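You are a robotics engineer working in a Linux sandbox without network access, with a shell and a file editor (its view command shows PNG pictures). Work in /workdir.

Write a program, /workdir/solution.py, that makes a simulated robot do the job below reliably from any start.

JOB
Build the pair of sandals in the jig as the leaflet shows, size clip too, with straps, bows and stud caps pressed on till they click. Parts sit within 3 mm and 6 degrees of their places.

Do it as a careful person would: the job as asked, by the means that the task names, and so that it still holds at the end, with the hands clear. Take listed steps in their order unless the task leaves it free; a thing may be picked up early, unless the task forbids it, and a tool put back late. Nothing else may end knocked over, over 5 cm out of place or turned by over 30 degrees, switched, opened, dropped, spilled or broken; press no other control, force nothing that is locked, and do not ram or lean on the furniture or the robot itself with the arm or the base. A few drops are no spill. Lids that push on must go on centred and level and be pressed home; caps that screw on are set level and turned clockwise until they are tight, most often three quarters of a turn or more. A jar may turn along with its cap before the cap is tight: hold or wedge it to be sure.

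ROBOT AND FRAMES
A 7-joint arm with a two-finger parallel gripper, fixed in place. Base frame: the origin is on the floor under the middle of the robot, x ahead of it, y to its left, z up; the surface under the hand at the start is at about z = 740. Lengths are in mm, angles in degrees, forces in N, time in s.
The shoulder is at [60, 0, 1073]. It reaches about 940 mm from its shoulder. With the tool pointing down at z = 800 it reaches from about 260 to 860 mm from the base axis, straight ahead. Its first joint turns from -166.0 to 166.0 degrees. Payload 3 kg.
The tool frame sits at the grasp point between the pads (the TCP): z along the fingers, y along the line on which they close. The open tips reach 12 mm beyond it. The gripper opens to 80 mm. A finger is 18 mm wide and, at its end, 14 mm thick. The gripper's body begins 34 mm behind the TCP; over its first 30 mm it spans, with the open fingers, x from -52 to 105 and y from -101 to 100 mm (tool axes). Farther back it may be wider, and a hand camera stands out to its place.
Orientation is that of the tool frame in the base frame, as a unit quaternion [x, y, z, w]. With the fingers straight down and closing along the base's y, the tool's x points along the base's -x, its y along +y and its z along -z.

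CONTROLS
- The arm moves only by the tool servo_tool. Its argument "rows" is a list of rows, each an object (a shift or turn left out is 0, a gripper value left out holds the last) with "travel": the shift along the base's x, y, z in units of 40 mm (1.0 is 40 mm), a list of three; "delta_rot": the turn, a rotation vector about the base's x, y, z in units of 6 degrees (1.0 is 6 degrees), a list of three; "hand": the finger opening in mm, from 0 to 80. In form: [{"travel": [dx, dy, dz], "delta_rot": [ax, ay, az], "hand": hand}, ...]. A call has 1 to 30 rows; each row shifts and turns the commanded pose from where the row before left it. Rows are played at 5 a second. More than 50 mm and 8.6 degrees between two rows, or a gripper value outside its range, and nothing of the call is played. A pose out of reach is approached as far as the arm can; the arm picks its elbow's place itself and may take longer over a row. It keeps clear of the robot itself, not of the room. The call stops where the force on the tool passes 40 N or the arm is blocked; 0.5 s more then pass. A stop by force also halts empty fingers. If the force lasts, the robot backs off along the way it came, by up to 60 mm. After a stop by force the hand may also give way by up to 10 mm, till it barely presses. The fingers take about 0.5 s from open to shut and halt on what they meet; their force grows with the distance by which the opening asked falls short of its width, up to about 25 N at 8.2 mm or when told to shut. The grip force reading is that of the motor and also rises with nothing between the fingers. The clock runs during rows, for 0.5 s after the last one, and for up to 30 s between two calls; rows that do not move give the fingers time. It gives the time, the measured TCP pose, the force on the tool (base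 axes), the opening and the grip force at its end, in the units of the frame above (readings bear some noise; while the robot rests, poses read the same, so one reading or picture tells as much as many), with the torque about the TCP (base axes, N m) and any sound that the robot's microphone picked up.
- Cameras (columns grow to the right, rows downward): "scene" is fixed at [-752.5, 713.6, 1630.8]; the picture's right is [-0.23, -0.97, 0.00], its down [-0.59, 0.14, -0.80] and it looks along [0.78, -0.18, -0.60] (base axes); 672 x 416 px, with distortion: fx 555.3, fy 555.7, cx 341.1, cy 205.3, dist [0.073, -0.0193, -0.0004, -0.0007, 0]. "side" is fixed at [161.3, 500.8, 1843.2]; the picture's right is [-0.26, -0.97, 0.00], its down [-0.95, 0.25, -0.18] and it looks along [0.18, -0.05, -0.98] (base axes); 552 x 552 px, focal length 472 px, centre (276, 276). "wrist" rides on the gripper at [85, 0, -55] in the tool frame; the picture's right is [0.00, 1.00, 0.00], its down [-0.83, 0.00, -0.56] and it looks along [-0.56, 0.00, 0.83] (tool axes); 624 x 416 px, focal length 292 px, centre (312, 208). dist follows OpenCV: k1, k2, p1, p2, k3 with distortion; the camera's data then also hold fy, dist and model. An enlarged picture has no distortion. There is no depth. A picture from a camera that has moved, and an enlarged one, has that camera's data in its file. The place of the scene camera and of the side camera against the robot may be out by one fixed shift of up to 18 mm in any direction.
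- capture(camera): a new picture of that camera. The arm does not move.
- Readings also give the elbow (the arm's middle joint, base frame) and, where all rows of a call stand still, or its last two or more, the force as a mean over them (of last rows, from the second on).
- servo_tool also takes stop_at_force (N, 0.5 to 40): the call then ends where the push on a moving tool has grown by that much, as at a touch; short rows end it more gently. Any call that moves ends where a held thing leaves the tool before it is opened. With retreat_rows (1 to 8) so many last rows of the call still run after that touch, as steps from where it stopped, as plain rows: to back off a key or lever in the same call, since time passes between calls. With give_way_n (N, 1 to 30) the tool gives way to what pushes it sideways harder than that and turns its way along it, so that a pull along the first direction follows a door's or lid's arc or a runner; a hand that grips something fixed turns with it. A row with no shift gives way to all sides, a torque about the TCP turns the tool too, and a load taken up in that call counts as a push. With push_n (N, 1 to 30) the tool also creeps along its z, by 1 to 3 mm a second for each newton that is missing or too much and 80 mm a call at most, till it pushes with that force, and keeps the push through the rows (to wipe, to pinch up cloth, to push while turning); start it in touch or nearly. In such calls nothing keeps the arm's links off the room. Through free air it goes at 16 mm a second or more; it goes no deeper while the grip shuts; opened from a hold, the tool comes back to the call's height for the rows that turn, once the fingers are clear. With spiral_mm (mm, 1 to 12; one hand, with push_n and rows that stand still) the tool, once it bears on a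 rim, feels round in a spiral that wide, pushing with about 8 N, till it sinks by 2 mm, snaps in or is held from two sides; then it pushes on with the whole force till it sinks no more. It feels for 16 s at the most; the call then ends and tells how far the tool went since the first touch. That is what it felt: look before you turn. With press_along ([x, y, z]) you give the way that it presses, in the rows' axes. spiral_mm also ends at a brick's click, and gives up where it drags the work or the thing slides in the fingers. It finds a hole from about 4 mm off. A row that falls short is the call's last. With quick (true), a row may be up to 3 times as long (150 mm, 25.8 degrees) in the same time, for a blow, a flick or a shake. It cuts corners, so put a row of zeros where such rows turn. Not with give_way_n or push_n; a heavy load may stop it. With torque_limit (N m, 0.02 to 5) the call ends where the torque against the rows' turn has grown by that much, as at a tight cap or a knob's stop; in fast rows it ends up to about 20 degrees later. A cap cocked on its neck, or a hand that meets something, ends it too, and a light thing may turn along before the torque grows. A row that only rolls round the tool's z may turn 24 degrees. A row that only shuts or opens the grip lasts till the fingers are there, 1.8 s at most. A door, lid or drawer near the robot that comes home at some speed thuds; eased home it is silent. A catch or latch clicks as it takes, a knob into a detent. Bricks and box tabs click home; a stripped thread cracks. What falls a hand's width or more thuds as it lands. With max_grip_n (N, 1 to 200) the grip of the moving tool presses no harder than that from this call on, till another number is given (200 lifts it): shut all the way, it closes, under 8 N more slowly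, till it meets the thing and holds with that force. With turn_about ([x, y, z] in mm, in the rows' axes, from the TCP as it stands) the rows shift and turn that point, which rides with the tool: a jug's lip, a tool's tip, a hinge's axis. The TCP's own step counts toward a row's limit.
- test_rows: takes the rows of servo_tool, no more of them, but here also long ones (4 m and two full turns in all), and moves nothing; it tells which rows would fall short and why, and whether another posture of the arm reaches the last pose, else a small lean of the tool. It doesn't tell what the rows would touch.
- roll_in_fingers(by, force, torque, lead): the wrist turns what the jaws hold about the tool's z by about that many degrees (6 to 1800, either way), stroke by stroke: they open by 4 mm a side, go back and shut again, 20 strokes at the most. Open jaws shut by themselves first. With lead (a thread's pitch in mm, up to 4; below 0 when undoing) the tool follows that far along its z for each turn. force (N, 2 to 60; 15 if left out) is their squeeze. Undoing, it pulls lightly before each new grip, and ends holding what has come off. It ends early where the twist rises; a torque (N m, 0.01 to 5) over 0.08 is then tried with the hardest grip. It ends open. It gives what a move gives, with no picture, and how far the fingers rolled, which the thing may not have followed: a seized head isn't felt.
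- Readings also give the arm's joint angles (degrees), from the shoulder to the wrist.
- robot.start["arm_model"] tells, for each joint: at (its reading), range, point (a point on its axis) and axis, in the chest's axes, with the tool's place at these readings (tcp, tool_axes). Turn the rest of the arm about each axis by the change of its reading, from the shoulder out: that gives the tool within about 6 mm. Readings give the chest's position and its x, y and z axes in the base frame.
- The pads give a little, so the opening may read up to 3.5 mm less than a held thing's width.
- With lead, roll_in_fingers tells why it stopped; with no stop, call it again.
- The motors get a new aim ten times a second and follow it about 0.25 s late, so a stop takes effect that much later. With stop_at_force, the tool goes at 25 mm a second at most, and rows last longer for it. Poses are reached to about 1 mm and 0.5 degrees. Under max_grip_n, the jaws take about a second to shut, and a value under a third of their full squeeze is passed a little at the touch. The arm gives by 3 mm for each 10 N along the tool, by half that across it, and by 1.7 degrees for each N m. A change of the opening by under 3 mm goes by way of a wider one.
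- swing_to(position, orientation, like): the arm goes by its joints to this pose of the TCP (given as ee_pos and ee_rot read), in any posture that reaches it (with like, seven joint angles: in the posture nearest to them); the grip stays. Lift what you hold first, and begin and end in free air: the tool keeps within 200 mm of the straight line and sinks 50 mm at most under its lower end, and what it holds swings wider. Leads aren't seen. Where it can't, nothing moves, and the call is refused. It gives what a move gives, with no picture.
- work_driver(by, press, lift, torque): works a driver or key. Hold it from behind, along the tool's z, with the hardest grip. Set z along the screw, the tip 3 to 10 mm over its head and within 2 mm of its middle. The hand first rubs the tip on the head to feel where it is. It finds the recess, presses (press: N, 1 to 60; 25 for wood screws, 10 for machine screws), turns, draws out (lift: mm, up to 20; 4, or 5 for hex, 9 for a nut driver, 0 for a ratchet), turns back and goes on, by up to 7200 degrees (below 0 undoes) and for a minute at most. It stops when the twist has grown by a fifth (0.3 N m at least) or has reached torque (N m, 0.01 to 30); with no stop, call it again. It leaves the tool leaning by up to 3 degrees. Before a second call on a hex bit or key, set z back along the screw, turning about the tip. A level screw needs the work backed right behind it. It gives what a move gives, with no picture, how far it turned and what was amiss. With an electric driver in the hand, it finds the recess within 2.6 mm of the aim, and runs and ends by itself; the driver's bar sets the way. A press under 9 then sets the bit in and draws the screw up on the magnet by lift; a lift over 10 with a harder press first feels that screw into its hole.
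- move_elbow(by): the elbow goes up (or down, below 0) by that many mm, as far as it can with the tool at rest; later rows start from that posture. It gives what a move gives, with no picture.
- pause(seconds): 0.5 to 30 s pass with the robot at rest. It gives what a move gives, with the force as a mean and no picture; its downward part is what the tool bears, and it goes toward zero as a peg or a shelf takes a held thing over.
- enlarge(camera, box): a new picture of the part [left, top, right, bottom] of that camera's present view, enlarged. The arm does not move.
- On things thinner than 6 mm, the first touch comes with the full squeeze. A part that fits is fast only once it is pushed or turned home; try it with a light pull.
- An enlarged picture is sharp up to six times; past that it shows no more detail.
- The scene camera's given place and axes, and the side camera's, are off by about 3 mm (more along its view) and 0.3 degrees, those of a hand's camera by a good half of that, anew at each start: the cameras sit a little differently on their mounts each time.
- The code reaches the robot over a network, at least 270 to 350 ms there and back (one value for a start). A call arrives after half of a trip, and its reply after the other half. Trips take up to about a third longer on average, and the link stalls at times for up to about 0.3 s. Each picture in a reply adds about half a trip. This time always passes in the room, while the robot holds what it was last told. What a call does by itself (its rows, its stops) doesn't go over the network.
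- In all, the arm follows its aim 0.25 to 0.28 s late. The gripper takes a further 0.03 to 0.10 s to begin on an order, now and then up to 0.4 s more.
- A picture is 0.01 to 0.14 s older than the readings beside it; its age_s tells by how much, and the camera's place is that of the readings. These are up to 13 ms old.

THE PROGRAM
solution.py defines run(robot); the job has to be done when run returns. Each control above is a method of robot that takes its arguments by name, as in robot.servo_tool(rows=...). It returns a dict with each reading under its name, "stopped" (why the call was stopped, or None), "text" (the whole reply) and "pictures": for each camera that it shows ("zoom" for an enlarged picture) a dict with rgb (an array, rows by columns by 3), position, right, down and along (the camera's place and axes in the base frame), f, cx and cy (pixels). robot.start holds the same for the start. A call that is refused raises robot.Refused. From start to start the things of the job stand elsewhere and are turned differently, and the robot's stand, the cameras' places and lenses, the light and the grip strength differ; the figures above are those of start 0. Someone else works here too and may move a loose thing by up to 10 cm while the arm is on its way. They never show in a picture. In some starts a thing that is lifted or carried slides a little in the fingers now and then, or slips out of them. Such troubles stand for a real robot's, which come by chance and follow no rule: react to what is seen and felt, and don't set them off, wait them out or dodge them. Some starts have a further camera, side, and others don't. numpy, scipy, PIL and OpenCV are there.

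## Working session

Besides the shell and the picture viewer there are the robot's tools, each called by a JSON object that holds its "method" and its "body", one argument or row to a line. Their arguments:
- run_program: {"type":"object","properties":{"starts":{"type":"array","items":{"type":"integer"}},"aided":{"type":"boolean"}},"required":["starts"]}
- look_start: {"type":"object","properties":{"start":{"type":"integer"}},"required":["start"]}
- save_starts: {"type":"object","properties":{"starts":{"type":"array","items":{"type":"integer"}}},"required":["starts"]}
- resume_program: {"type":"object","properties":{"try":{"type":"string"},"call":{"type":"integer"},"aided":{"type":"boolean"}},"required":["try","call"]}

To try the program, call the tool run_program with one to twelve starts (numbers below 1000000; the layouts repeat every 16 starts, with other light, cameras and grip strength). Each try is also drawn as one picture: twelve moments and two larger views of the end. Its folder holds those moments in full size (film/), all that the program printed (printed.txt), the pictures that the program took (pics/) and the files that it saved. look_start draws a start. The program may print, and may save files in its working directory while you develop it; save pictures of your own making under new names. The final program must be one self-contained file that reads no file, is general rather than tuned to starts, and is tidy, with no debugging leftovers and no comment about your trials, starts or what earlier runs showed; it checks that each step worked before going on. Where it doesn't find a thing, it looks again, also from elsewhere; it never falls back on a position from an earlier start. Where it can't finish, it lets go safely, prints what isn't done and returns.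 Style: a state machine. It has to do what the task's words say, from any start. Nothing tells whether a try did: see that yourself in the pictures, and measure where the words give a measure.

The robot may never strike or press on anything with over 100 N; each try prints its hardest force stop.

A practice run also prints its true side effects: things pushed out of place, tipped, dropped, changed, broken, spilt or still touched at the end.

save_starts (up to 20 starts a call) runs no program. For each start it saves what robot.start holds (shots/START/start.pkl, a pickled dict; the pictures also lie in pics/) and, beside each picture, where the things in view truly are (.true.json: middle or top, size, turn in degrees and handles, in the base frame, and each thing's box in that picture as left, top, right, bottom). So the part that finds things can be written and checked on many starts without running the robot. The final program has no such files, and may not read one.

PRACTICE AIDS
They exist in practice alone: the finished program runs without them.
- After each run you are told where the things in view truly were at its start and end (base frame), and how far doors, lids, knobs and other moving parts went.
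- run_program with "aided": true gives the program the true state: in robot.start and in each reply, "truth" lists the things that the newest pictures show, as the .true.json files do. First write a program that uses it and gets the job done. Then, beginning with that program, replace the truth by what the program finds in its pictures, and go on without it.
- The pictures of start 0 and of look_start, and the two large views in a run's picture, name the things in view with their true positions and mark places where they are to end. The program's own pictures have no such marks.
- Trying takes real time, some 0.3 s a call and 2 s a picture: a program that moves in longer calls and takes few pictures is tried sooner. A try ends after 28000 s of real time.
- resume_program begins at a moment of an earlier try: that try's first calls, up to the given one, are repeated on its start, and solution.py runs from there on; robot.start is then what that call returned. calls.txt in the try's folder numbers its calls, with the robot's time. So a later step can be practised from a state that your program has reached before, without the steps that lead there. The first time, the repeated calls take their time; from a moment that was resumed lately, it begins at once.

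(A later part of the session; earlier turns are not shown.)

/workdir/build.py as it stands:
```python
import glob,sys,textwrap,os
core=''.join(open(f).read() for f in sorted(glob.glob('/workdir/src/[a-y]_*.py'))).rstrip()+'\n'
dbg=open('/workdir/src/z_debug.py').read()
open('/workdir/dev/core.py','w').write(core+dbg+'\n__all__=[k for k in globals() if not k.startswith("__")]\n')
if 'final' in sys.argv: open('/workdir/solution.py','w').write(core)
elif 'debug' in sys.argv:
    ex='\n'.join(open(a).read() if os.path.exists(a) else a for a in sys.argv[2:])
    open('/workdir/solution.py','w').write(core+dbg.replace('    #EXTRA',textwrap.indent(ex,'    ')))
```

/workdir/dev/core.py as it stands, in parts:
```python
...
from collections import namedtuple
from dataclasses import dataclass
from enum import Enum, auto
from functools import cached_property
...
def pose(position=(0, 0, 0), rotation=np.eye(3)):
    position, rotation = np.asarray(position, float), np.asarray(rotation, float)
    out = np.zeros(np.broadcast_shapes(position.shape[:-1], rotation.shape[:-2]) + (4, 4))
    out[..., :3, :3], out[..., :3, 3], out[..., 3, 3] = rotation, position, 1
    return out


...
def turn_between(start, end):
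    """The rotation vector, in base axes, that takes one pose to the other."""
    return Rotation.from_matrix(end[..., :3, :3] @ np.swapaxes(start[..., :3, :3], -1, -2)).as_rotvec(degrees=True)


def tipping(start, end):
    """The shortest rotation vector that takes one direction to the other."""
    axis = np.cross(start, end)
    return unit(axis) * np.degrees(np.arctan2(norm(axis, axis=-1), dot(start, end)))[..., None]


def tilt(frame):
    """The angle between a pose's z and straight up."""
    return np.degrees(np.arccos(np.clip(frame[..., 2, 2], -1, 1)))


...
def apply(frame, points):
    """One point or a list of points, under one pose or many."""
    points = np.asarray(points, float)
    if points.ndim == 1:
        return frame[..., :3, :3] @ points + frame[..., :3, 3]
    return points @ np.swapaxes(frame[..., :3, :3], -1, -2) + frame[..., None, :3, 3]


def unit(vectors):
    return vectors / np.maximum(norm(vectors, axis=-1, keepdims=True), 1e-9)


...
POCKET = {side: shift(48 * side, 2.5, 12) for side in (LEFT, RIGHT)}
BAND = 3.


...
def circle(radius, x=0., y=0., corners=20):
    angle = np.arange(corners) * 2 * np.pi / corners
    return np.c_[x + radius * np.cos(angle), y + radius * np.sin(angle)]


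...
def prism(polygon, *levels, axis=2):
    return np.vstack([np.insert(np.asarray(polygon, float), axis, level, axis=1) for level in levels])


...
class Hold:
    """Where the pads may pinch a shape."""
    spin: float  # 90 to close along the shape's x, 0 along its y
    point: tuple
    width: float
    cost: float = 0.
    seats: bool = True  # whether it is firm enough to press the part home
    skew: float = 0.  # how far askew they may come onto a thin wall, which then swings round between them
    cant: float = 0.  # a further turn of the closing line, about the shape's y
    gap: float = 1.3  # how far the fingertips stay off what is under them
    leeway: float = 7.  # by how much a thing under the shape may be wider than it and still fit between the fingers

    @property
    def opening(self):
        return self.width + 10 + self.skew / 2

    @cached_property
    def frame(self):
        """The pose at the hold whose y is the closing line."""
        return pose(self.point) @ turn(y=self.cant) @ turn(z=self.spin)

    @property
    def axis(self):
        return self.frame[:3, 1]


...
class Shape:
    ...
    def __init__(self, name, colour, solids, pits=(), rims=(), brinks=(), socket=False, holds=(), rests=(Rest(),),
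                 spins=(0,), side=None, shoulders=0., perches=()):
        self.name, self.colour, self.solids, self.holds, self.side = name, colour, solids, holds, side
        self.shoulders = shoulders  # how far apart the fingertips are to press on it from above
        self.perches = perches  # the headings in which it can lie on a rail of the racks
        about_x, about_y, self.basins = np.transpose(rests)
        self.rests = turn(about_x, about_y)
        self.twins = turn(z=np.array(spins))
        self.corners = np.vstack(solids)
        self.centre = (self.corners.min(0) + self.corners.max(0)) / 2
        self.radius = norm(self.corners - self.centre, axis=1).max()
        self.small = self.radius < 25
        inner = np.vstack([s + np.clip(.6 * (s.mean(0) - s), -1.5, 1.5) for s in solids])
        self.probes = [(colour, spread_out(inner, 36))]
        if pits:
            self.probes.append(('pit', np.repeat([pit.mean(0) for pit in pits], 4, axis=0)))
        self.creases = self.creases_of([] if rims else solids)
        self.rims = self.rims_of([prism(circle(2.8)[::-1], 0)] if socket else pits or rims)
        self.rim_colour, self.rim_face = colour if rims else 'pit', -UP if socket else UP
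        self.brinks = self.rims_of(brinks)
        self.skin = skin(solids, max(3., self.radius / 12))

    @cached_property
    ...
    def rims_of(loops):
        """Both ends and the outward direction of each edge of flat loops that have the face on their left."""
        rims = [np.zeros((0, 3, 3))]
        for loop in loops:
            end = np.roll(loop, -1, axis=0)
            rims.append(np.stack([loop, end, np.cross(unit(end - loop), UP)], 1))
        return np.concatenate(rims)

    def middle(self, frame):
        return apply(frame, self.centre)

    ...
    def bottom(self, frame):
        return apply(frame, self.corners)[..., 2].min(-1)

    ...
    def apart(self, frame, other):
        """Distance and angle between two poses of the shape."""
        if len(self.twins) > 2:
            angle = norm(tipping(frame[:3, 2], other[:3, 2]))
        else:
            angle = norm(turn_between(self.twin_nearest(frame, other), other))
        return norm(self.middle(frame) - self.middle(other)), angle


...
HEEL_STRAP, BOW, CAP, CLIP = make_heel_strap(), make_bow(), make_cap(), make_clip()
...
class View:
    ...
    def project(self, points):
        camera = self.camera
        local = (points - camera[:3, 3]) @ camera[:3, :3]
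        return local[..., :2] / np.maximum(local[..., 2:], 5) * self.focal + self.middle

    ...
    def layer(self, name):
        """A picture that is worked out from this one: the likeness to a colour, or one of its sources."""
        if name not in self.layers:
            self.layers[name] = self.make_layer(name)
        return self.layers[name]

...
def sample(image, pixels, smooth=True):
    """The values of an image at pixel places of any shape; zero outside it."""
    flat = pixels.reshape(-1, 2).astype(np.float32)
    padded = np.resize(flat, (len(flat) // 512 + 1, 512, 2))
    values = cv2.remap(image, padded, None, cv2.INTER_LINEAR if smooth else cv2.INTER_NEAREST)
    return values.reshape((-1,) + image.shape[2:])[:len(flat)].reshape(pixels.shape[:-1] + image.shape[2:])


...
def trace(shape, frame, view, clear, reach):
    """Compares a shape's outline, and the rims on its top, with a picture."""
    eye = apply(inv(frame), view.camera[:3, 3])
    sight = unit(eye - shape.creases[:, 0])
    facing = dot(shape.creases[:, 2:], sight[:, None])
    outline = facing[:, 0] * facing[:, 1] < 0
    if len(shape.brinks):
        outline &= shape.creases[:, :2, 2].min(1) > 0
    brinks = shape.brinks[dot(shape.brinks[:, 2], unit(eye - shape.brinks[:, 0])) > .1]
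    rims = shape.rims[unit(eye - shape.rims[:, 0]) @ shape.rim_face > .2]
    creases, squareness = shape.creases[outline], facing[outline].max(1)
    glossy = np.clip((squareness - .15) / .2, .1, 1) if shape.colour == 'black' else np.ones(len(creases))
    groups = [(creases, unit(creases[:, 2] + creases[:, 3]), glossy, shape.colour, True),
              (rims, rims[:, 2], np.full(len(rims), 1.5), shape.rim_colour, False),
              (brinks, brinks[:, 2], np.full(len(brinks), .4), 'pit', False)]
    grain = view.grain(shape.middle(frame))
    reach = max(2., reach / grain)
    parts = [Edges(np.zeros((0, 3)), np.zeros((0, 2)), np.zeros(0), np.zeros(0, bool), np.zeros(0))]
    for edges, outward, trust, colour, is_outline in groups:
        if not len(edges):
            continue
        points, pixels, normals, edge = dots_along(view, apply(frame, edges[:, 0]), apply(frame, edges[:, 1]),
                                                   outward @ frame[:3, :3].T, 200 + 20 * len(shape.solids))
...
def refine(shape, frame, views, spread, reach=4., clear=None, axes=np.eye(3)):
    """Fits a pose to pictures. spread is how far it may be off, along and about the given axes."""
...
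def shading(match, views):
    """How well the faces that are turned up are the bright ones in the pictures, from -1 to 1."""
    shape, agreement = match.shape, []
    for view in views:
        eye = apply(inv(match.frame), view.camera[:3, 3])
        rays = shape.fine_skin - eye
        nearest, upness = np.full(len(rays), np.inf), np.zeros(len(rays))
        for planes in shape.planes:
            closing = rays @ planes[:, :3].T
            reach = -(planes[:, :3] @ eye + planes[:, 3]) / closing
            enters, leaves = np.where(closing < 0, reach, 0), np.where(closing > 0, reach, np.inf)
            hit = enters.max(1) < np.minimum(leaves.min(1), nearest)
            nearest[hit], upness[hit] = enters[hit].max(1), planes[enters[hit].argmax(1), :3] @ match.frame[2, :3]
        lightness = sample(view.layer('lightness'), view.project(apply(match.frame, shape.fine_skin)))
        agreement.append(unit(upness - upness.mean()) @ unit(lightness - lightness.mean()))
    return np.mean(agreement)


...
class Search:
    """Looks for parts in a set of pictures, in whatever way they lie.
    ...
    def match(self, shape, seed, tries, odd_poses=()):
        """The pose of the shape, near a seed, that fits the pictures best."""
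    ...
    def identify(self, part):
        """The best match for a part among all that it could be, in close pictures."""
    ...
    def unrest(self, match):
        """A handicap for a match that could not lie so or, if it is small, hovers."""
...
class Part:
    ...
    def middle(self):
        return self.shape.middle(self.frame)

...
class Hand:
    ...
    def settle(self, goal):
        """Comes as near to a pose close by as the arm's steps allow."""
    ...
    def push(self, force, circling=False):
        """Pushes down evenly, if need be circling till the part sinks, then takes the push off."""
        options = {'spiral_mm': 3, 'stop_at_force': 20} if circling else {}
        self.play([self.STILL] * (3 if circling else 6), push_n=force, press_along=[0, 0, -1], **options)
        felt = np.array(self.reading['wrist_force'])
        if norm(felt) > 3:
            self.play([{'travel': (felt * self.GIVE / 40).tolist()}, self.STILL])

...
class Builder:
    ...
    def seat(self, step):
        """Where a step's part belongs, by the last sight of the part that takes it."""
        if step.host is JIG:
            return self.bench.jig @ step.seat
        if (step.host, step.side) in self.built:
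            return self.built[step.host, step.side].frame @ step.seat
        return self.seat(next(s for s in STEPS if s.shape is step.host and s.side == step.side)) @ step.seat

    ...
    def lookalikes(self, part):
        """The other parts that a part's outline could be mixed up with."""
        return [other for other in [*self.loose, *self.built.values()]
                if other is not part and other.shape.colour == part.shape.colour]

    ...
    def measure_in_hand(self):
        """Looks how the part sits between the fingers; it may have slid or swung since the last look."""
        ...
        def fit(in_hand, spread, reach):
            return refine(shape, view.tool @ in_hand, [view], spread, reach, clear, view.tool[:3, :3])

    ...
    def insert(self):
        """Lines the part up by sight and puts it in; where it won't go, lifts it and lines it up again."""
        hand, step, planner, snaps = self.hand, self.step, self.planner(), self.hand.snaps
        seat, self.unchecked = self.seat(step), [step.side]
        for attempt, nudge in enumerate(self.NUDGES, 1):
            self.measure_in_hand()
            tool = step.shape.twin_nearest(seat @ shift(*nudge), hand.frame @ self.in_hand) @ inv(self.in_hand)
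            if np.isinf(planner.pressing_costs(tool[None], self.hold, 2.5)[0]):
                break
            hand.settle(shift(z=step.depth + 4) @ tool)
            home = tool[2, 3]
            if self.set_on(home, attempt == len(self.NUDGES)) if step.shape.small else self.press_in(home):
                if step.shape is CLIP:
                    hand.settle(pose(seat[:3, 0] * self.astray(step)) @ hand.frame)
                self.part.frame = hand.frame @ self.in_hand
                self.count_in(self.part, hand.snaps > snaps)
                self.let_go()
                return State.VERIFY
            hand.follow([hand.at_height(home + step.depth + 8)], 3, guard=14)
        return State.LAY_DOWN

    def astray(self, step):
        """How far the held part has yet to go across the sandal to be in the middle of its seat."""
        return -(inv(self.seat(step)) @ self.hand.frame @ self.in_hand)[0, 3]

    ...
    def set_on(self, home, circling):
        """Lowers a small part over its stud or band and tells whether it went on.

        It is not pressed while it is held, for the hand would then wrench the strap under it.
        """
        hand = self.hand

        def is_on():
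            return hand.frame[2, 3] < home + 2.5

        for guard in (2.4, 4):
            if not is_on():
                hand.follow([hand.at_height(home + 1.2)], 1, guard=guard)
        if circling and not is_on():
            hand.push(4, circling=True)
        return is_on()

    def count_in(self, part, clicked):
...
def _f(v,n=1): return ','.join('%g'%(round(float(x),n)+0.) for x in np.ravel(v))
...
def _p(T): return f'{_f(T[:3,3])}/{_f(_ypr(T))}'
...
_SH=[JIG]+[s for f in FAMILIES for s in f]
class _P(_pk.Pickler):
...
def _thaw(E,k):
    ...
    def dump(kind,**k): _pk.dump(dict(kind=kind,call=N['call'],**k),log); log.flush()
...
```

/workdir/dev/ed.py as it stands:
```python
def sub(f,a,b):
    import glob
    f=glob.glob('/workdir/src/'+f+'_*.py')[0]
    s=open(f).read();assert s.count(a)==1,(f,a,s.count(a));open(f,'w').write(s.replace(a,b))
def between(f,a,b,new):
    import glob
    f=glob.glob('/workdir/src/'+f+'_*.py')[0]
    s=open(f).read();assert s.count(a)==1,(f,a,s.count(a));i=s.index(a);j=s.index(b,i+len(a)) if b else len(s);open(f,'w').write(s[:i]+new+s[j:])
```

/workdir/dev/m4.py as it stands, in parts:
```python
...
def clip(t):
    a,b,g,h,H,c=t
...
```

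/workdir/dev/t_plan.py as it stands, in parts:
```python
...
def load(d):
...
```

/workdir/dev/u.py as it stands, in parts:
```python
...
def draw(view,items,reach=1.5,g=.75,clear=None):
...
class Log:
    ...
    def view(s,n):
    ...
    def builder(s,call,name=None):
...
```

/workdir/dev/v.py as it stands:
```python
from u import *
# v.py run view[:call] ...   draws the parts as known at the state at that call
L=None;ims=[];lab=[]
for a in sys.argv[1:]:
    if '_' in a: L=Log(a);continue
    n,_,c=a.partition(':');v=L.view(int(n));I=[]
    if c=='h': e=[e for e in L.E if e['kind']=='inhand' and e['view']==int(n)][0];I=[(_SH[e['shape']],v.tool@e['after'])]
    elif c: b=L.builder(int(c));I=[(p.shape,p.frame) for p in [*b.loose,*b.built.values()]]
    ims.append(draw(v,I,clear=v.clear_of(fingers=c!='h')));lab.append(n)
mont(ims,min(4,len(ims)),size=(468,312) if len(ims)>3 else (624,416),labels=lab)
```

```bash
cd /workdir; for k in 88 89 90 91 92 93 94 95 96 97; do f=runs/045_start$k/out.txt; echo "$k drops $(grep -c 'DROP at' $f) slips $(grep -c slipped $f) surveys $(grep -c SURVEY $f) shoves $(grep -c '!! shove' $f) straighten $(grep -c STRAIGHTEN $f) other: $(grep '!!' $f | grep -v 'DROP\|slipped\|shove\|built\|has moved\|not where\|no way\|heard in' | cut -c1-60 | sort | uniq -c | tr '\n' ';' | tr -s ' ')"; done; for k in 89 92; do echo == $k; tac runs/045_start$k/out.txt | awk '{print} /slipped/{n=3} n&&!--n{exit}' | tac | grep -v elbow | cut -c1-130 | head -22; done
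```

```text
88 drops 5 slips 5 surveys 7 shoves 0 straighten 0 other: 
89 drops 4 slips 4 surveys 5 shoves 30 straighten 0 other:  1 !! Not done: right stud cap, left size clip;
90 drops 5 slips 5 surveys 6 shoves 0 straighten 1 other: 
91 drops 5 slips 7 surveys 10 shoves 5 straighten 0 other:  1 !! pick: the fingers did not get the part;
92 drops 4 slips 4 surveys 13 shoves 1 straighten 0 other:  1 !! Not done: right stud cap, left size clip; 5 !! The right outsole is not in its place.; 1 !! The right stud cap is not in its place.;
93 drops 5 slips 5 surveys 7 shoves 0 straighten 0 other:  1 !! The right stud cap is not in its place.;
94 drops 5 slips 5 surveys 6 shoves 0 straighten 0 other: 
95 drops 5 slips 5 surveys 8 shoves 0 straighten 0 other:  2 !! pick: the fingers did not get the part;
96 drops 5 slips 5 surveys 6 shoves 0 straighten 0 other: 
97 drops 5 slips 6 surveys 7 shoves 0 straighten 0 other: 
== 89
[c827 v220] CARRY
!! DROP at row 20
!! carry: the part slipped from the fingers
[c831 v221] RECOVER
[c832 v221] SURVEY
  size(84,144,7) stud(44,21,44)t90 
[c853 v231] LOCATE right stud cap | stud cap try 2 1249s
  -> stud 44.3,16.1,43.1/135.1,89.9,46.9  stud:0.46 size:0.25 
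[c859 v234] PICK
  grip None  9s
!! There is no way to grip the stud cap as it lies.
[c859 v234] LOCATE right stud cap | stud cap try 3 1273s
  -> stud 44.5,16.3,42.8/88.9,89.9,93.7  stud:0.62 size:0.33 
[c865 v237] PICK
  grip None  11s
!! There is no way to grip the stud cap as it lies.
[c865 v237] SHOVE
!! shove None
!! shove None
[c865 v237] LOCATE right stud cap | stud cap try 4 1323s
  -> stud 44.1,16.3,42.7/155.4,89.8,25.9  stud:0.48 size:0.20 
[c871 v240] PICK
== 92
[c933 v261] CARRY
!! DROP at row 11
!! carry: the part slipped from the fingers
[c937 v262] RECOVER
[c938 v262] SURVEY
  size(62,-167,7) stud(-115,-57,9) 
[c959 v272] LOCATE right stud cap | stud cap try 2 1223s
  -> stud -114.8,-56.7,11.4/-138.8,0.4,-179.8  stud:0.72 size:0.40 
[c965 v275] PICK
  grip cost 14 hold 0 pad -4,10 lean 35 strain 1 VIA 9s
[c977 v276] LAY_DOWN
[c990 v278] LOCATE right stud cap | stud cap try 3 1269s
  -> stud -220.4,-187.7,11.9/-154.1,0.4,-180  stud:0.68 size:0.42 
[c997 v281] LOCATE right stud cap | stud cap try 4 1283s
  -> stud -220.2,-187.5,11.8/-137,0.1,179.2  stud:0.68 size:0.38 
[c1003 v284] PICK
  grip cost 5 hold 0 pad 1,9 lean 15 strain 1 VIA 8s
[c1014 v285] LAY_DOWN
[c1029 v287] LOCATE right stud cap | stud cap try 5 1346s
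  -> stud -179.6,127,2.3/47.9,-0.1,0.1  stud:0.65 size:0.42 
[c1036 v290] PICK
  grip cost 5 hold 0 pad 0,9 lean 0 strain 0  2s
```

```bash
cd /workdir && awk '/c1029 /{f=1} f' runs/045_start92/out.txt | grep -v elbow | cut -c1-150 | head -64; grep -n -B6 -A3 "right stud cap is not in its" runs/045_start93/out.txt | cut -c1-150
```

```text
[c1029 v287] LOCATE right stud cap | stud cap try 5 1346s
  -> stud -179.6,127,2.3/47.9,-0.1,0.1  stud:0.65 size:0.42 
[c1036 v290] PICK
  grip cost 5 hold 0 pad 0,9 lean 0 strain 0  2s
[c1046 v291] CARRY
[c1049 v292] INSERT
  press False 9-0 aim -0.2,-0.1,8.4/0,-0.1,-0.1 end -0.5,-0.1,6.4/0,-0.1,-0.1
  press False 9-0 aim -0.5,0.1,7.9/0,-0.1,0.4 end -0.6,0.2,6.8/0,-0.1,0.4
  press False 9-0 aim 0.2,1.2,7.9/-0.1,0,0.4 end -0.6,1.4,6.5/-0.1,0,0.4
  press False 9-0 aim -0.3,-0.9,8.2/-0.1,0,0.3 end -0.2,-1,6.4/-0.1,0,0.3
  press False 9-0 aim 2.1,0,8.8/0.3,0.1,-0.2 end 1.9,0.3,6.7/0.3,0.1,-0.2
  press False 9-0 aim -1.5,0.5,8.6/-0.1,0,0.3 end -1.2,0.3,6.6/-0.1,0,0.3
    c1087 spiral [-0.3, 6.4, -4.1] it sank and bears again, or is held fr F 0.8,1.6,1.1 w 13.0
  press True 9-0 aim 0.5,0.1,8.1/-0.1,0,-0.1 end -4.6,4.6,2.4/0.1,-0.1,-0.1
[c1089 v299] VERIFY
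!! The right stud cap is not in its place.
  seen footR 0.72 1.5,-1.4,0/-0.1,0.1,-0.6 | stud 0.14 1.1,1.6,0.3/0.9,-0.8,-0.1
[c1094 v301] LOCATE right stud cap | stud cap try 6 1429s
!! The stud cap is not where it was seen.
  -> stud 49.1,-3.1,74.5/-0.5,-0.4,-0.1  stud:0.00 size:0.00 
[c1100 v304] SURVEY
  size(62,-167,7) stud(35,23,41)t90 
[c1120 v314] LOCATE right stud cap | stud cap try 8 1454s
!! The stud cap is not where it was seen.
  -> stud 34.3,17,40.7/-2.9,89.8,178.1  stud:0.27 size:0.18 
[c1126 v317] SURVEY
  size(62,-167,7) stud(35,22,41)t90 
[c1146 v327] LOCATE right stud cap | stud cap try 10 1481s
!! The stud cap is not where it was seen.
  -> stud 34.8,27.4,40.7/-15,89.9,14.1  stud:0.24 size:0.15 
[c1152 v330] SURVEY
  size(62,-167,7) stud(35,22,41)t90 
[c1172 v340] LOCATE right stud cap | stud cap try 12 1506s
!! The stud cap is not where it was seen.
  -> stud 34.2,16.8,41.1/-1.8,89.8,177.2  stud:0.22 size:0.20 
[c1178 v343] SURVEY
  size(62,-167,7) stud(35,23,41)t90 
[c1198 v353] LOCATE right stud cap | stud cap try 14 1534s
!! The stud cap is not where it was seen.
  -> stud 34.3,16.9,40.9/-2.8,89.8,178.1  stud:0.23 size:0.19 
[c1204 v356] SURVEY
  size(62,-167,7) stud(35,23,41)t90 
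[c1225 v366] LOCATE right stud cap | stud cap try 16 1560s
!! The stud cap is not where it was seen.
  -> stud 32.9,17.8,41.2/7.2,89.9,151.9  stud:0.24 size:0.18 
[c1231 v369] SURVEY
  size(62,-167,7) size(-498,106,28) 
[c1251 v379] LOCATE right stud cap | size clip try 18 1588s
!! The size clip is not where it was seen.
  -> size -497.8,105.7,21.2/72.8,0,0.2  stud:0.09 size:0.00 TRUTH d=203,-588.5,-21.7 yaw 144.0 tilt 0
[c1257 v382] SURVEY
  size(62,-167,7) stud(35,23,41)t90 
[c1277 v392] PARK
!! Not done: right stud cap, left size clip
end 1618s calls 1278
265-  v280 in hand 0.77/0.78 moved 0,0,0/0,0,0 w 13.2 TRUTH d=0.5,0.5,-3.1 yaw 148.0 tilt 179
266-  press False 9-0 aim 0.4,-1.7,8/-0.1,0.1,-0.1 end -0.1,-2,7.3/0,0.1,-0.1
267-  v281 in hand 0.66/0.71 moved 0,0,0/0,0,0 w 13.2 TRUTH d=0.3,-0.3,-3 yaw 148.0 tilt 179
268-    c1111 spiral [0.7, -10.9, -5.9] F 0.5,0.1,-0.5 w 13.2
269-  press True 9-0 aim -0.5,-0.3,8.2/-0.1,0.1,-0.2 end 8.3,7.7,1.2/-0.2,-0.3,0.2
270-[c1113 v282] VERIFY
271:!! The right stud cap is not in its place.
272-  seen footR 0.71 -0.9,0.9,-0.2/0.3,0,-0.3 | stud 0.12 -1,1.5,0.4/0.7,0.5,-0.2
273-[c1118 v284] LOCATE right stud cap | stud cap try 4 1590s
274-!! The stud cap is not where it was seen.
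```

```bash
cd /workdir/dev && grep -n "TRUTH" ../runs/045_*/out.txt | grep -- "->" | grep -v "stud:0.[0-3].* size:0.[0-3]" | cut -c9-170 | head; grep -n -B1 "TRUTH.*tilt 179" ../runs/045_start93/out.txt | head -2 | cut -c1-100; cat > t_cap.py <<'E'
from u import *
import core
ims=[]
for a in sys.argv[1:]:
    run,c=a.split(':'); L=Log(run); b=L.builder(int(c),'LOCATE'); n=b.e['view']; V=[L.view(n+k) for k in range(3)]
    S=Search(V,b.bench,b.lookalikes(b.part)); R=[]; ref=refine
    def rr(*a,**k): m=ref(*a,**k); R.append((m,a[3][3])); return m
    core.refine=rr; m=S.identify(b.part); core.refine=ref
    print(a,'best',m.shape.name,round(m.score,2),_p(b.bench.to_jig@m.frame))
    for x,f in [r for r in sorted(R,key=lambda r:-r[0].score) if r[0].shape is CAP][:5]+[r for r in R if r[0].shape is CAP and tilt(r[0].frame)>160][:2]:
        print('   free' if f>1 else '   level',f'{x.score:.2f} sh {shading(x,V):.2f} unrest {S.unrest(x):.2f} tilt {tilt(x.frame):.0f} lift {CAP.bottom(x.frame)-b.bench.table:.1f}')
    ims+=[draw(v,[(m.shape,m.frame)])[100:316,204:420] for v in V]
cv2.imwrite('../pics/a.png',np.hstack(ims))
E
python3 t_cap.py 045_start92:1029
```

```text
045_start88/out.txt:110:  -> heel -142,176.3,1.5/-55.5,48.9,0.4  toe :0.24 inst:0.12 heel:0.10 TRUTH d=39.1,-37.7,0.6 yaw -146.0 tilt 49
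045_start89/out.txt:311:  -> stud 44.1,24.8,43.1/20.7,89.7,-19.7  stud:0.54 size:0.25 TRUTH d=1.3,2,-0.4 yaw -41.0 tilt 90
045_start90/out.txt:96:  -> inst -259.2,70.5,5.8/-0.3,0.2,4.2  toe :0.36 inst:0.61 heel:0.19 TRUTH d=-0.7,0.3,0.4 yaw -45.0 tilt 0
045_start92/out.txt:64:  -> outsR 97.5,5.2,13.4/0.6,0.8,-0.1  outsL:0.20 outsR:0.20 TRUTH d=-35.1,35.2,-0.5 yaw -44.0 tilt 1
045_start93/out.txt:248:  -> stud -217.7,69.9,18.8/38,0,-0.1  stud:0.78 size:0.48 TRUTH d=0.4,0,-2.9 yaw -114.0 tilt 180
264-  press False 9-0 aim 1.1,1.1,8/0,-0.1,-0.1 end 1.1,1.6,6.9/0,0.1,-0.1
265:  v280 in hand 0.77/0.78 moved 0,0,0/0,0,0 w 13.2 TRUTH d=0.5,0.5,-3.1 yaw 148.0 tilt 179
045_start92:1029 best stud cap 0.65 -179.6,127,2.3/47.9,-0.1,0.1
   free 0.89 sh 0.16 unrest 0.14 tilt 1 lift 2.5
   level 0.89 sh 0.16 unrest 0.14 tilt 0 lift 2.6
   free 0.86 sh 0.16 unrest 0.00 tilt 179 lift -0.4
   free 0.60 sh 0.06 unrest 0.03 tilt 69 lift -1.2
   free 0.55 sh 0.03 unrest 0.02 tilt 75 lift -1.0
   free 0.86 sh 0.16 unrest 0.00 tilt 179 lift -0.4
```

```bash
cd /workdir/dev && sed -n 247p ../runs/045_start93/out.txt; c=$(sed -n 247p ../runs/045_start93/out.txt | sed 's/\[c\([0-9]*\).*/\1/'); python3 t_cap.py 045_start92:1029 045_start93:$c 044_start77:611 | tail -14;  sed -n 22,66p ../runs/045_start92/out.txt | grep -v "^\[c\|elbow" | cut -c1-140 | head -24
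```

```text
[c1050 v270] LOCATE right stud cap | stud cap try 3 1502s
045_start93:1050 best stud cap 0.78 -217.7,69.9,18.8/38,0,-0.1
   level 0.81 sh 0.38 unrest 0.03 tilt 0 lift 18.9
   free 0.81 sh 0.39 unrest 0.03 tilt 1 lift 18.8
   free 0.79 sh 0.47 unrest 0.00 tilt 179 lift 15.9
   free 0.56 sh 0.28 unrest 0.00 tilt 69 lift 15.6
   free 0.53 sh 0.24 unrest 0.00 tilt 75 lift 16.6
   free 0.79 sh 0.47 unrest 0.00 tilt 179 lift 15.9
044_start77:611 best stud cap 0.94 -85.9,-205.6,0.9/45.3,-0.1,0.2
   free 0.90 sh 0.50 unrest 0.00 tilt 1 lift 0.3
   level 0.90 sh 0.50 unrest 0.00 tilt 0 lift 0.4
   free 0.63 sh 0.55 unrest 0.15 tilt 180 lift -2.8
   free 0.53 sh 0.37 unrest 0.06 tilt 80 lift -1.6
   free 0.53 sh 0.30 unrest 0.03 tilt 104 lift -1.2
   free 0.63 sh 0.55 unrest 0.15 tilt 180 lift -2.8
  v34 in hand 0.29/0.83 moved -0.4,0.1,2/-0.1,3.7,-0.6 w 49.1 TRUTH d=0.8,2.2,-0.6 yaw -44.0 tilt 4
  press True 0-0 aim -0.2,0,7.7/-0.2,0,0 end 0,0,0.9/0.2,-0.3,0
!! The right outsole is not in its place.
  seen outsR 0.84 0.2,2.5,1.4/0.8,0.3,-0.1
  -> outsR 48.1,5,13.6/0.1,0.8,-0.1  outsL:0.55 outsR:0.83 
  grip cost 5 hold 0 pad 0,10 lean 1 strain 0  1s
  v42 in hand 0.72/0.85 moved 1.8,-0.1,0.1/0,-0.4,0.1 w 49.8 
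  press True 0-0 aim -0.1,0.6,7.3/-0.4,0.1,0 end 0.2,0.4,1/-0.2,0,0
!! The right outsole is not in its place.
  seen outsR 0.83 0.1,2.1,1.3/0.9,-0.2,0.4
  -> heel 92.7,115.9,2.4/-136.3,49.2,0  toe :0.27 inst:0.23 heel:0.84 
  grip cost 0 hold 0 pad 0,4 lean 4 strain 0 VIA 2s
  -> outsR 48.2,4.8,13.2/0.2,0.7,0.2  outsL:0.56 outsR:0.83 
  grip cost 5 hold 0 pad 0,10 lean 1 strain 0  1s
  v56 in hand 0.71/0.80 moved 1.8,0,-0.1/0.2,-0.4,0.1 w 49.4 TRUTH d=0.9,2.2,0.6 yaw -45.0 tilt 1
  press True 0-0 aim 0.4,0.4,7.2/0.4,-0.2,0.3 end 0.5,0.4,1.1/0.7,0.1,0.2
!! The right outsole is not in its place.
  seen outsR 0.83 0.4,2.4,1.3/1,-0.2,0.6
  -> outsR 48.4,5,13.4/0.6,0.8,-0.1  outsL:0.56 outsR:0.84 
  grip cost 5 hold 0 pad 0,10 lean 1 strain 0  1s
!! There is no way to grip the outsole as it lies.
!! shove ('54,8,32', '48,0,0')
!! The outsole is not where it was seen.
  -> outsR 97.5,5.2,13.4/0.6,0.8,-0.1  outsL:0.20 outsR:0.20 TRUTH d=-35.1,35.2,-0.5 yaw -44.0 tilt 1
```

View /workdir/pics/a.png

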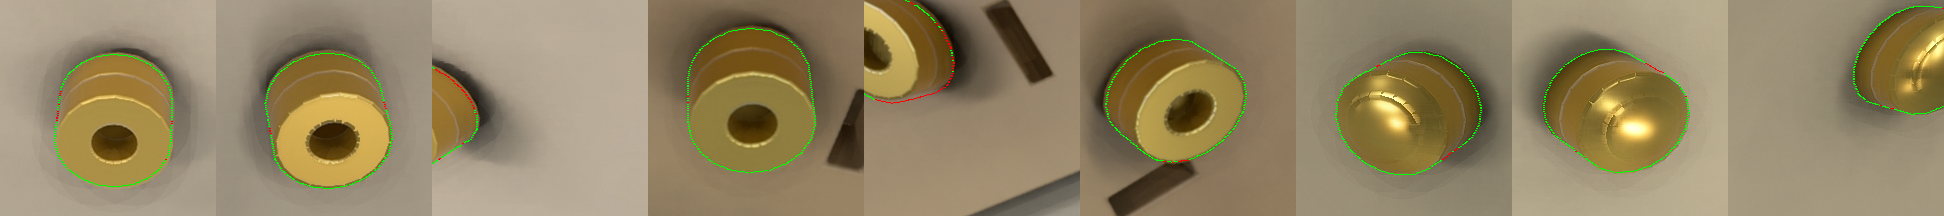

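```bash
cd /workdir && python3 - <<'E'
import sys; sys.path.insert(0,'/workdir/dev')
from ed import *
sub('a',"            angle = norm(tipping(frame[:3, 2], other[:3, 2]))","            angle = tilt(inv(frame) @ other)")
sub('a',"        self.shoulders = shoulders  #","        self.socket = socket  # whether it has a hole for a stud in its foot\n        self.shoulders = shoulders  #")
sub('a',"[prism(circle(2.8)[::-1], 0)] if socket","[prism(circle(SOCKET)[::-1], 0)] if socket")
sub('a',"BAND = 3.\n","BAND, SOCKET = 3., 2.8\n")
sub('b',"""        lightness = sample(view.layer('lightness'), view.project(apply(match.frame, shape.fine_skin)))
""","""        if shape.socket:
            upness[norm(eye + rays * nearest[:, None], axis=1) < SOCKET] = -1
        lightness = sample(view.layer('lightness'), view.project(apply(match.frame, shape.fine_skin)))
""")
sub('b','"""How well the faces that are turned up are the bright ones in the pictures, from -1 to 1."""','"""How well the faces that are turned up are bright in the pictures, and a socket dark, from -1 to 1."""')
sub('e',"""        if circling and not is_on():
            hand.push(4, circling=True)
        return is_on()
""","""        if circling and not is_on():
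            hand.push(4, circling=True)
        return is_on() and norm(self.astray(self.step)) < 3.5
""")
sub('e',"hand.settle(pose(seat[:3, 0] * self.astray(step)) @ hand.frame)","hand.settle(pose(seat[:3, 0] * self.astray(step)[0]) @ hand.frame)")
sub('e','''        """How far the held part has yet to go across the sandal to be in the middle of its seat."""
        return -(inv(self.seat(step)) @ self.hand.frame @ self.in_hand)[0, 3]''','''        """How far the held part has yet to go, across and along the sandal, to be in the middle of its seat."""
        return -(inv(self.seat(step)) @ self.hand.frame @ self.in_hand)[:2, 3]''')
E
python3 build.py; cd dev; python3 t_cap.py 045_start92:1029 045_start93:1050 044_start77:611 | grep -v "tilt [6-9][0-9]\|tilt 10\|free"; echo; for f in ../runs/04[45]_*/out.txt; do awk '/LOCATE/{w=$5} /press True/&&(w=="bow"||w=="stud"||w=="size"){split($7,a,"[,/]"); d=sqrt(a[1]^2+a[2]^2); if(d>1.6) print w,d}' $f; done | tr '\n' ';'; python3 v.py 045_start92 56:h 34:h
```

```text
045_start92:1029 best stud cap 1.03 -179.6,127,10.6/-131.3,0.1,179.8
   level 0.89 sh 0.16 unrest 0.14 tilt 0 lift 2.6
   level 0.85 sh 0.83 unrest 0.00 tilt 180 lift -0.4
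   level 0.85 sh 0.83 unrest 0.00 tilt 180 lift -0.4
045_start93:1050 best stud cap 0.99 -217.7,69.9,27.2/-142.4,0,-179.9
   level 0.81 sh 0.38 unrest 0.03 tilt 0 lift 18.9
   level 0.79 sh 0.91 unrest 0.00 tilt 180 lift 15.9
   level 0.79 sh 0.91 unrest 0.00 tilt 180 lift 15.9
044_start77:611 best stud cap 0.94 -85.9,-205.6,0.9/45.3,-0.1,0.2
   level 0.90 sh 0.50 unrest 0.00 tilt 0 lift 0.4
   level 0.63 sh 0.07 unrest 0.15 tilt 180 lift -2.7
   level 0.63 sh 0.07 unrest 0.15 tilt 180 lift -2.7

bow 1.72627;stud 1.65529;stud 6.50538;stud 11.3217;
```

View /workdir/pics/a.png

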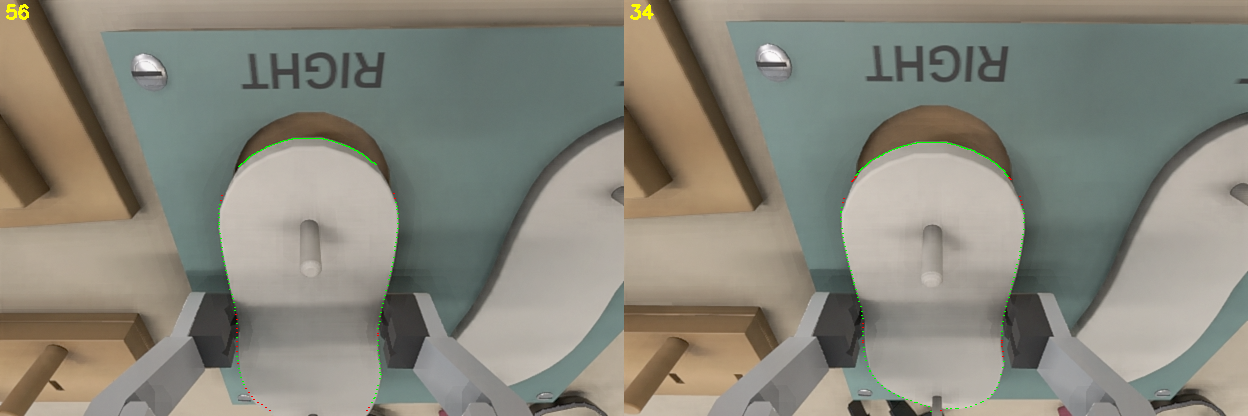

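```bash
cd /workdir && python3 - <<'E'
import sys; sys.path.insert(0,'/workdir/dev')
from ed import *
sub('a',"from dataclasses import dataclass\n","from copy import copy\nfrom dataclasses import dataclass\n")
sub('a',"""        self.brinks = self.rims_of(brinks)
""","""        self.brinks = self.rims_of(brinks)
        self.foot_trust = 0. if brinks else 1.  # a sole's lower edge is hidden or in shadow where it lies
""")
sub('a',"""    @cached_property
    def planes(self):""","""    @cached_property
    def lifted(self):
        \"\"\"The shape as it looks in the air, where either edge of a sole's wall may be the one that shows.\"\"\"
        lifted = copy(self)
        lifted.foot_trust = self.foot_trust or BRINK_TRUST
        return lifted

    @cached_property
    def planes(self):""")
sub('a',"BAND, SOCKET = 3., 2.8\n","BAND, SOCKET = 3., 2.8\nBRINK_TRUST = .4\n")
sub('b',"""    outline = facing[:, 0] * facing[:, 1] < 0
    if len(shape.brinks):
        outline &= shape.creases[:, :2, 2].min(1) > 0
""","""    plainness = np.where(shape.creases[:, :2, 2].min(1) > 0, 1, shape.foot_trust)
    if shape.colour == 'black':
        plainness *= np.clip((facing.max(1) - .15) / .2, .1, 1)  # glossy faces pale when seen edge on
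    outline = facing[:, 0] * facing[:, 1] * plainness < 0
""")
between('b',"    creases, squareness = shape.creases[outline]","              (rims, rims[:, 2]","""    creases = shape.creases[outline]
    groups = [(creases, unit(creases[:, 2] + creases[:, 3]), plainness[outline], shape.colour, True),
""")
sub('b',"np.full(len(brinks), .4)","np.full(len(brinks), BRINK_TRUST)")
sub('e',"return refine(shape, view.tool @ in_hand, [view], spread","return refine(shape.lifted, view.tool @ in_hand, [view], spread")
E
python3 build.py; cd dev; cat > t_ih.py <<'E'
from u import *
import core
cv2.setNumThreads(1)
out=[]
for run in sys.argv[2:]:
    L=Log(run); b=None
    for k,e in enumerate(L.E):
        if e['kind']=='state' and e['name']=='CARRY': b=_thaw(L.E,k)
        if e['kind']=='state' and e['name']=='PICK': b=None
        if e['kind']=='inhand' and _SH[e['shape']].side and b:
            v=L.view(e['view']); sh=_SH[e['shape']]; b.hand.look=lambda *a:v; b.measure_in_hand(); T=L.raw[e['view']]['truth']
            err=[]
            for H in (e['after'],b.in_hand,b.pinched):
                c=sh.middle(v.tool@H)-b.hand.offset
                t=min(T,key=lambda t:norm(t['centre']-c)+1000*(sh.name not in t['name'])) if T else None
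                err.append((t['centre']-c)@(v.tool@H)[:3,:3] if t else [np.nan]*3)
            out.append((run,e['view'],sh.name,np.array(err),sh.middle(b.in_hand)-sh.middle(e['after'])))
pickle.dump(out,open(sys.argv[1],'wb'))
E
(python3 t_ih.py /tmp/a.pkl 045_start{88,89,90,91,92} 037_start7{0,1,2} & python3 t_ih.py /tmp/b.pkl 045_start{93,94,95,96,97} 037_start7{3,4,5}; wait); cat > t_ih2.py <<'E'
from u import *
O=pickle.load(open('/tmp/a.pkl','rb'))+pickle.load(open('/tmp/b.pkl','rb'))
for n in ('outsole','midsole','footbed'):
    E=np.array([o[3] for o in O if o[2]==n and norm(o[3][0])<15]); print(n,len(E),'old',_f(E[:,0].mean(0),2),_f(E[:,0].std(0),2),'new',_f(E[:,1].mean(0),2),_f(E[:,1].std(0),2))
for o in O:
    if norm(o[4])>.7 or 1.7<abs(o[3][1,1])<15: print(o[0][-2:],o[1],o[2][:3],'old',_f(o[3][0]),'new',_f(o[3][1]),'pinched',_f(o[3][2]))
E
python3 t_ih2.py
```

```text
outsole 77 old 0.01,0.48,0.01 0.47,0.76,0.32 new 0.01,0.27,-0.05 0.47,0.51,0.52
midsole 69 old 0.04,0.2,-0.15 0.4,0.35,0.37 new 0.04,0.23,-0.17 0.4,0.34,0.38
footbed 67 old 0.08,0.23,-0.19 0.41,0.36,0.38 new 0.08,0.24,-0.2 0.41,0.36,0.38
92 33 out old -0.3,2.7,-0.3 new -0.1,0.3,0 pinched -0.1,0.2,0
92 34 out old -0.9,2.2,-0.5 new -1.3,1.8,-3.6 pinched -0.9,0.1,-2.4
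92 42 out old -0.6,1.4,-0.3 new -0.5,-0.5,-0.3 pinched -0.4,-0.7,-0.4
92 56 out old -0.9,2.2,0.6 new -0.9,0.4,0.7 pinched -0.6,0.3,0.8
92 79 out old -0.3,2.1,0.3 new -0.2,0.1,0.2 pinched 0,-0.2,0.1
92 80 out old -0.6,1.9,-0.4 new -0.6,2,-0.4 pinched -0.2,-0.4,-0.3
92 88 out old -0.6,2.5,-0.5 new -0.5,0.7,-0.7 pinched -0.2,0.6,-0.7
95 33 out old -0.1,1.4,0.3 new -0.1,-0.2,-0.4 pinched -0.3,-0.2,-0.4
97 31 out old -0.2,2.3,0.2 new -0.2,2.2,0.4 pinched 0,0.6,-0.4
97 32 out old 0,2.2,0.4 new 0,0.5,0.1 pinched 0.1,0.5,0
74 26 out old 0.1,1.6,0.5 new 0.1,-0.5,0.4 pinched 0.2,1.3,-0.9
75 26 out old -0.1,2.1,0.2 new 0,0.7,0 pinched 0.1,0.9,0
```

```bash
cd /workdir/dev; cat > t_ih3.py <<'E'
from u import *
import core
ims=[]
for a in sys.argv[1:]:
    run,n=a.split(':'); n=int(n); L=Log(run)
    for k,e in enumerate(L.E):
        if e['kind']=='state' and e['name']=='CARRY': kk=k
        if e['kind']=='inhand' and e['view']==n: break
    b=_thaw(L.E,kk); v=L.view(n); sh=_SH[e['shape']]; b.hand.look=lambda *a:v; R=[]; ref=refine
    def rr(*a,**k): m=ref(*a,**k); R.append(m); return m
    core.refine=rr; b.measure_in_hand(); core.refine=ref
    print(a,' | '.join(f"{m.score:.2f} {_f((sh.middle(inv(v.tool)@m.frame)-sh.middle(b.pinched))[::2])}/{turn_between(b.pinched,inv(v.tool)@m.frame)[1]:.1f}" for m in R))
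    ims.append(draw(v,[(sh.lifted,R[0].frame)])[100:,180:450])
cv2.imwrite('../pics/a.png',np.hstack(ims))
E
python3 t_ih3.py 045_start92:34 045_start92:80 045_start97:31 045_start92:56
```

```text
045_start92:34 0.23 0.1,0/-0.1 | 0.66 1.6,-0.8/0.0 | 0.49 -0.2,4.8/0.4 | 0.36 -0.4,-1.8/0.1 | 0.66 1.7,-0.9/0.1 | 0.35 -0.9,-0.9/0.1 | 0.67 1.9,-6.9/-5.9 | 0.40 -0.1,-1.2/1.4 | 0.75 1.9,1.9/3.0 | 0.60 -0.2,1.7/3.8 | 0.00 -0.8,9.5/30.0
045_start92:80 0.62 0.3,0.1/-0.6 | 0.70 0.8,-0.3/-0.2 | 0.70 2.4,0.4/-0.4 | 0.70 0.8,-0.3/-0.2 | 0.70 2.4,0.3/-0.4 | 0.70 0.7,0/-0.2 | 0.61 3.2,-8.6/-10.8 | 0.78 2.2,-0.1/-1.5 | 0.73 0.6,-0.3/-0.7 | 0.73 0.6,-0.2/-0.7 | 0.00 -0.8,9.5/30.0
045_start97:31 0.53 0,0/-0.0 | 0.72 1.6,0.8/-0.2 | 0.72 1.6,0.9/-0.2 | 0.54 -0.1,0.3/-0.0 | 0.72 1.6,0.8/-0.2 | 0.54 -0.1,0.4/-0.0 | 0.65 2.1,-7.2/-9.5 | 0.68 1.6,-4/-5.9 | 0.74 1.4,0.6/-1.0 | 0.55 -0.1,0.5/-0.1 | 0.00 -0.8,9.5/30.0
045_start92:56 0.71 0,0/-0.0 | 0.73 0.3,-0.7/-0.1 | 0.67 1.8,0.3/-0.2 | 0.72 0.3,-0.7/-0.1 | 0.69 1.9,0/-0.3 | 0.72 0.2,-0.5/-0.1 | 0.64 2.7,-9.3/-11.1 | 0.71 1.7,-3.2/-4.7 | 0.72 0.2,-0.7/-0.4 | 0.73 0.2,-0.6/-0.3 | 0.00 -0.8,9.5/30.0
```

View /workdir/pics/a.png

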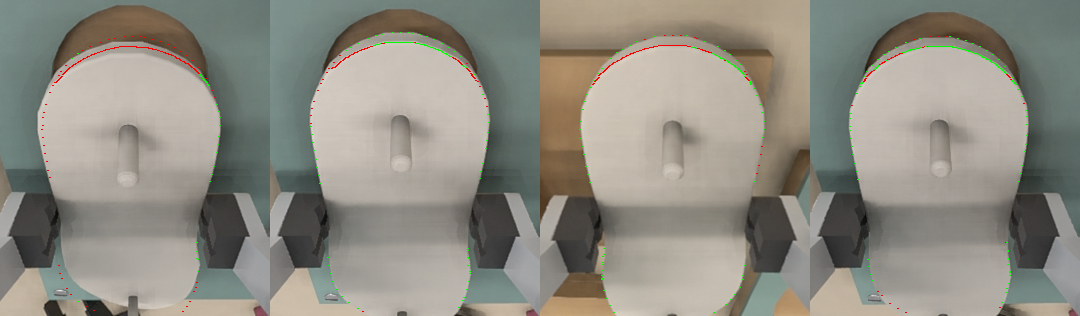

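```bash
cd /workdir && python3 - <<'E'
import sys; sys.path.insert(0,'/workdir/dev')
from ed import *
sub('a',"lifted.foot_trust = self.foot_trust or BRINK_TRUST","lifted.foot_trust = self.foot_trust or 1.5")
sub('a',"BRINK_TRUST = .4\n","")
sub('b',"BRINK_TRUST",".4")
E
python3 build.py; cd dev; python3 t_ih3.py 045_start92:34 045_start92:80 045_start97:31; (python3 t_ih.py /tmp/a.pkl 045_start{88,89,90,91,92} 037_start7{0,1,2} & python3 t_ih.py /tmp/b.pkl 045_start{93,94,95,96,97} 037_start7{3,4,5}; wait); python3 t_ih2.py
```

```text
045_start92:34 0.26 0,0/0.2 | 0.55 1.6,-0.6/-0.0 | 0.45 -0.1,4.6/0.4 | 0.46 0.1,-2.9/0.1 | 0.55 1.6,-0.8/-0.0 | 0.41 -0.5,-1.4/0.2 | 0.33 0.4,-7/-5.1 | 0.56 1.6,-3.9/-3.4 | 0.55 1.5,-0.6/-0.1 | 0.65 -0.2,1.7/3.9 | 0.00 -0.8,9.5/30.0
045_start92:80 0.68 0.3,0.1/-0.6 | 0.74 0.8,-0.3/-0.2 | 0.58 2.3,0.5/-0.4 | 0.75 0.8,-0.4/-0.2 | 0.59 2.3,0.3/-0.5 | 0.74 0.7,-0.2/-0.2 | 0.51 3.9,-12/-14.5 | 0.56 2.3,-5.3/-7.8 | 0.76 0.7,-0.4/-0.6 | 0.76 0.7,-0.3/-0.5 | 0.00 -0.8,9.5/30.0
045_start97:31 0.61 0,0/0.0 | 0.61 -0.2,0.2/0.0 | 0.59 1.6,1/-0.2 | 0.61 -0.1,0.2/-0.0 | 0.59 1.6,0.8/-0.3 | 0.61 -0.2,0.3/0.0 | 0.59 2.8,-10.4/-12.9 | 0.56 1.7,-5.9/-8.6 | 0.61 -0.2,0.2/0.0 | 0.61 -0.2,0.4/0.1 | 0.00 -0.8,9.5/30.0
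outsole 77 old 0.01,0.48,0.01 0.47,0.76,0.32 new 0.02,0.16,-0.07 0.47,0.37,0.5
midsole 69 old 0.04,0.2,-0.15 0.4,0.35,0.37 new 0.04,0.23,-0.18 0.4,0.34,0.38
footbed 67 old 0.08,0.23,-0.19 0.41,0.36,0.38 new 0.08,0.24,-0.2 0.41,0.36,0.38
92 33 out old -0.3,2.7,-0.3 new -0.2,0.4,0 pinched -0.1,0.2,0
92 34 out old -0.9,2.2,-0.5 new -1.3,1.7,-3.4 pinched -0.9,0.1,-2.4
92 42 out old -0.6,1.4,-0.3 new -0.5,-0.4,-0.3 pinched -0.4,-0.7,-0.4
92 56 out old -0.9,2.2,0.6 new -0.8,0.3,0.7 pinched -0.6,0.3,0.8
92 79 out old -0.3,2.1,0.3 new -0.2,0.1,0.2 pinched 0,-0.2,0.1
92 80 out old -0.6,1.9,-0.4 new -0.5,0.3,-0.7 pinched -0.2,-0.4,-0.3
92 88 out old -0.6,2.5,-0.5 new -0.5,0.8,-0.7 pinched -0.2,0.6,-0.7
94 39 out old -0.2,1.3,0.3 new -0.2,-0.5,0.1 pinched 0,-0.5,0.2
95 33 out old -0.1,1.4,0.3 new -0.2,-0.2,-0.4 pinched -0.3,-0.2,-0.4
97 31 out old -0.2,2.3,0.2 new -0.2,0.6,-0.4 pinched 0,0.6,-0.4
97 32 out old 0,2.2,0.4 new 0,0.5,0.1 pinched 0.1,0.5,0
97 40 out old -0.5,1.4,0.4 new -0.4,0.2,-0.2 pinched -0.3,0.1,-0.2
74 26 out old 0.1,1.6,0.5 new 0.1,-0.5,0.3 pinched 0.2,1.3,-0.9
75 26 out old -0.1,2.1,0.2 new 0,0.7,0 pinched 0.1,0.9,0
```

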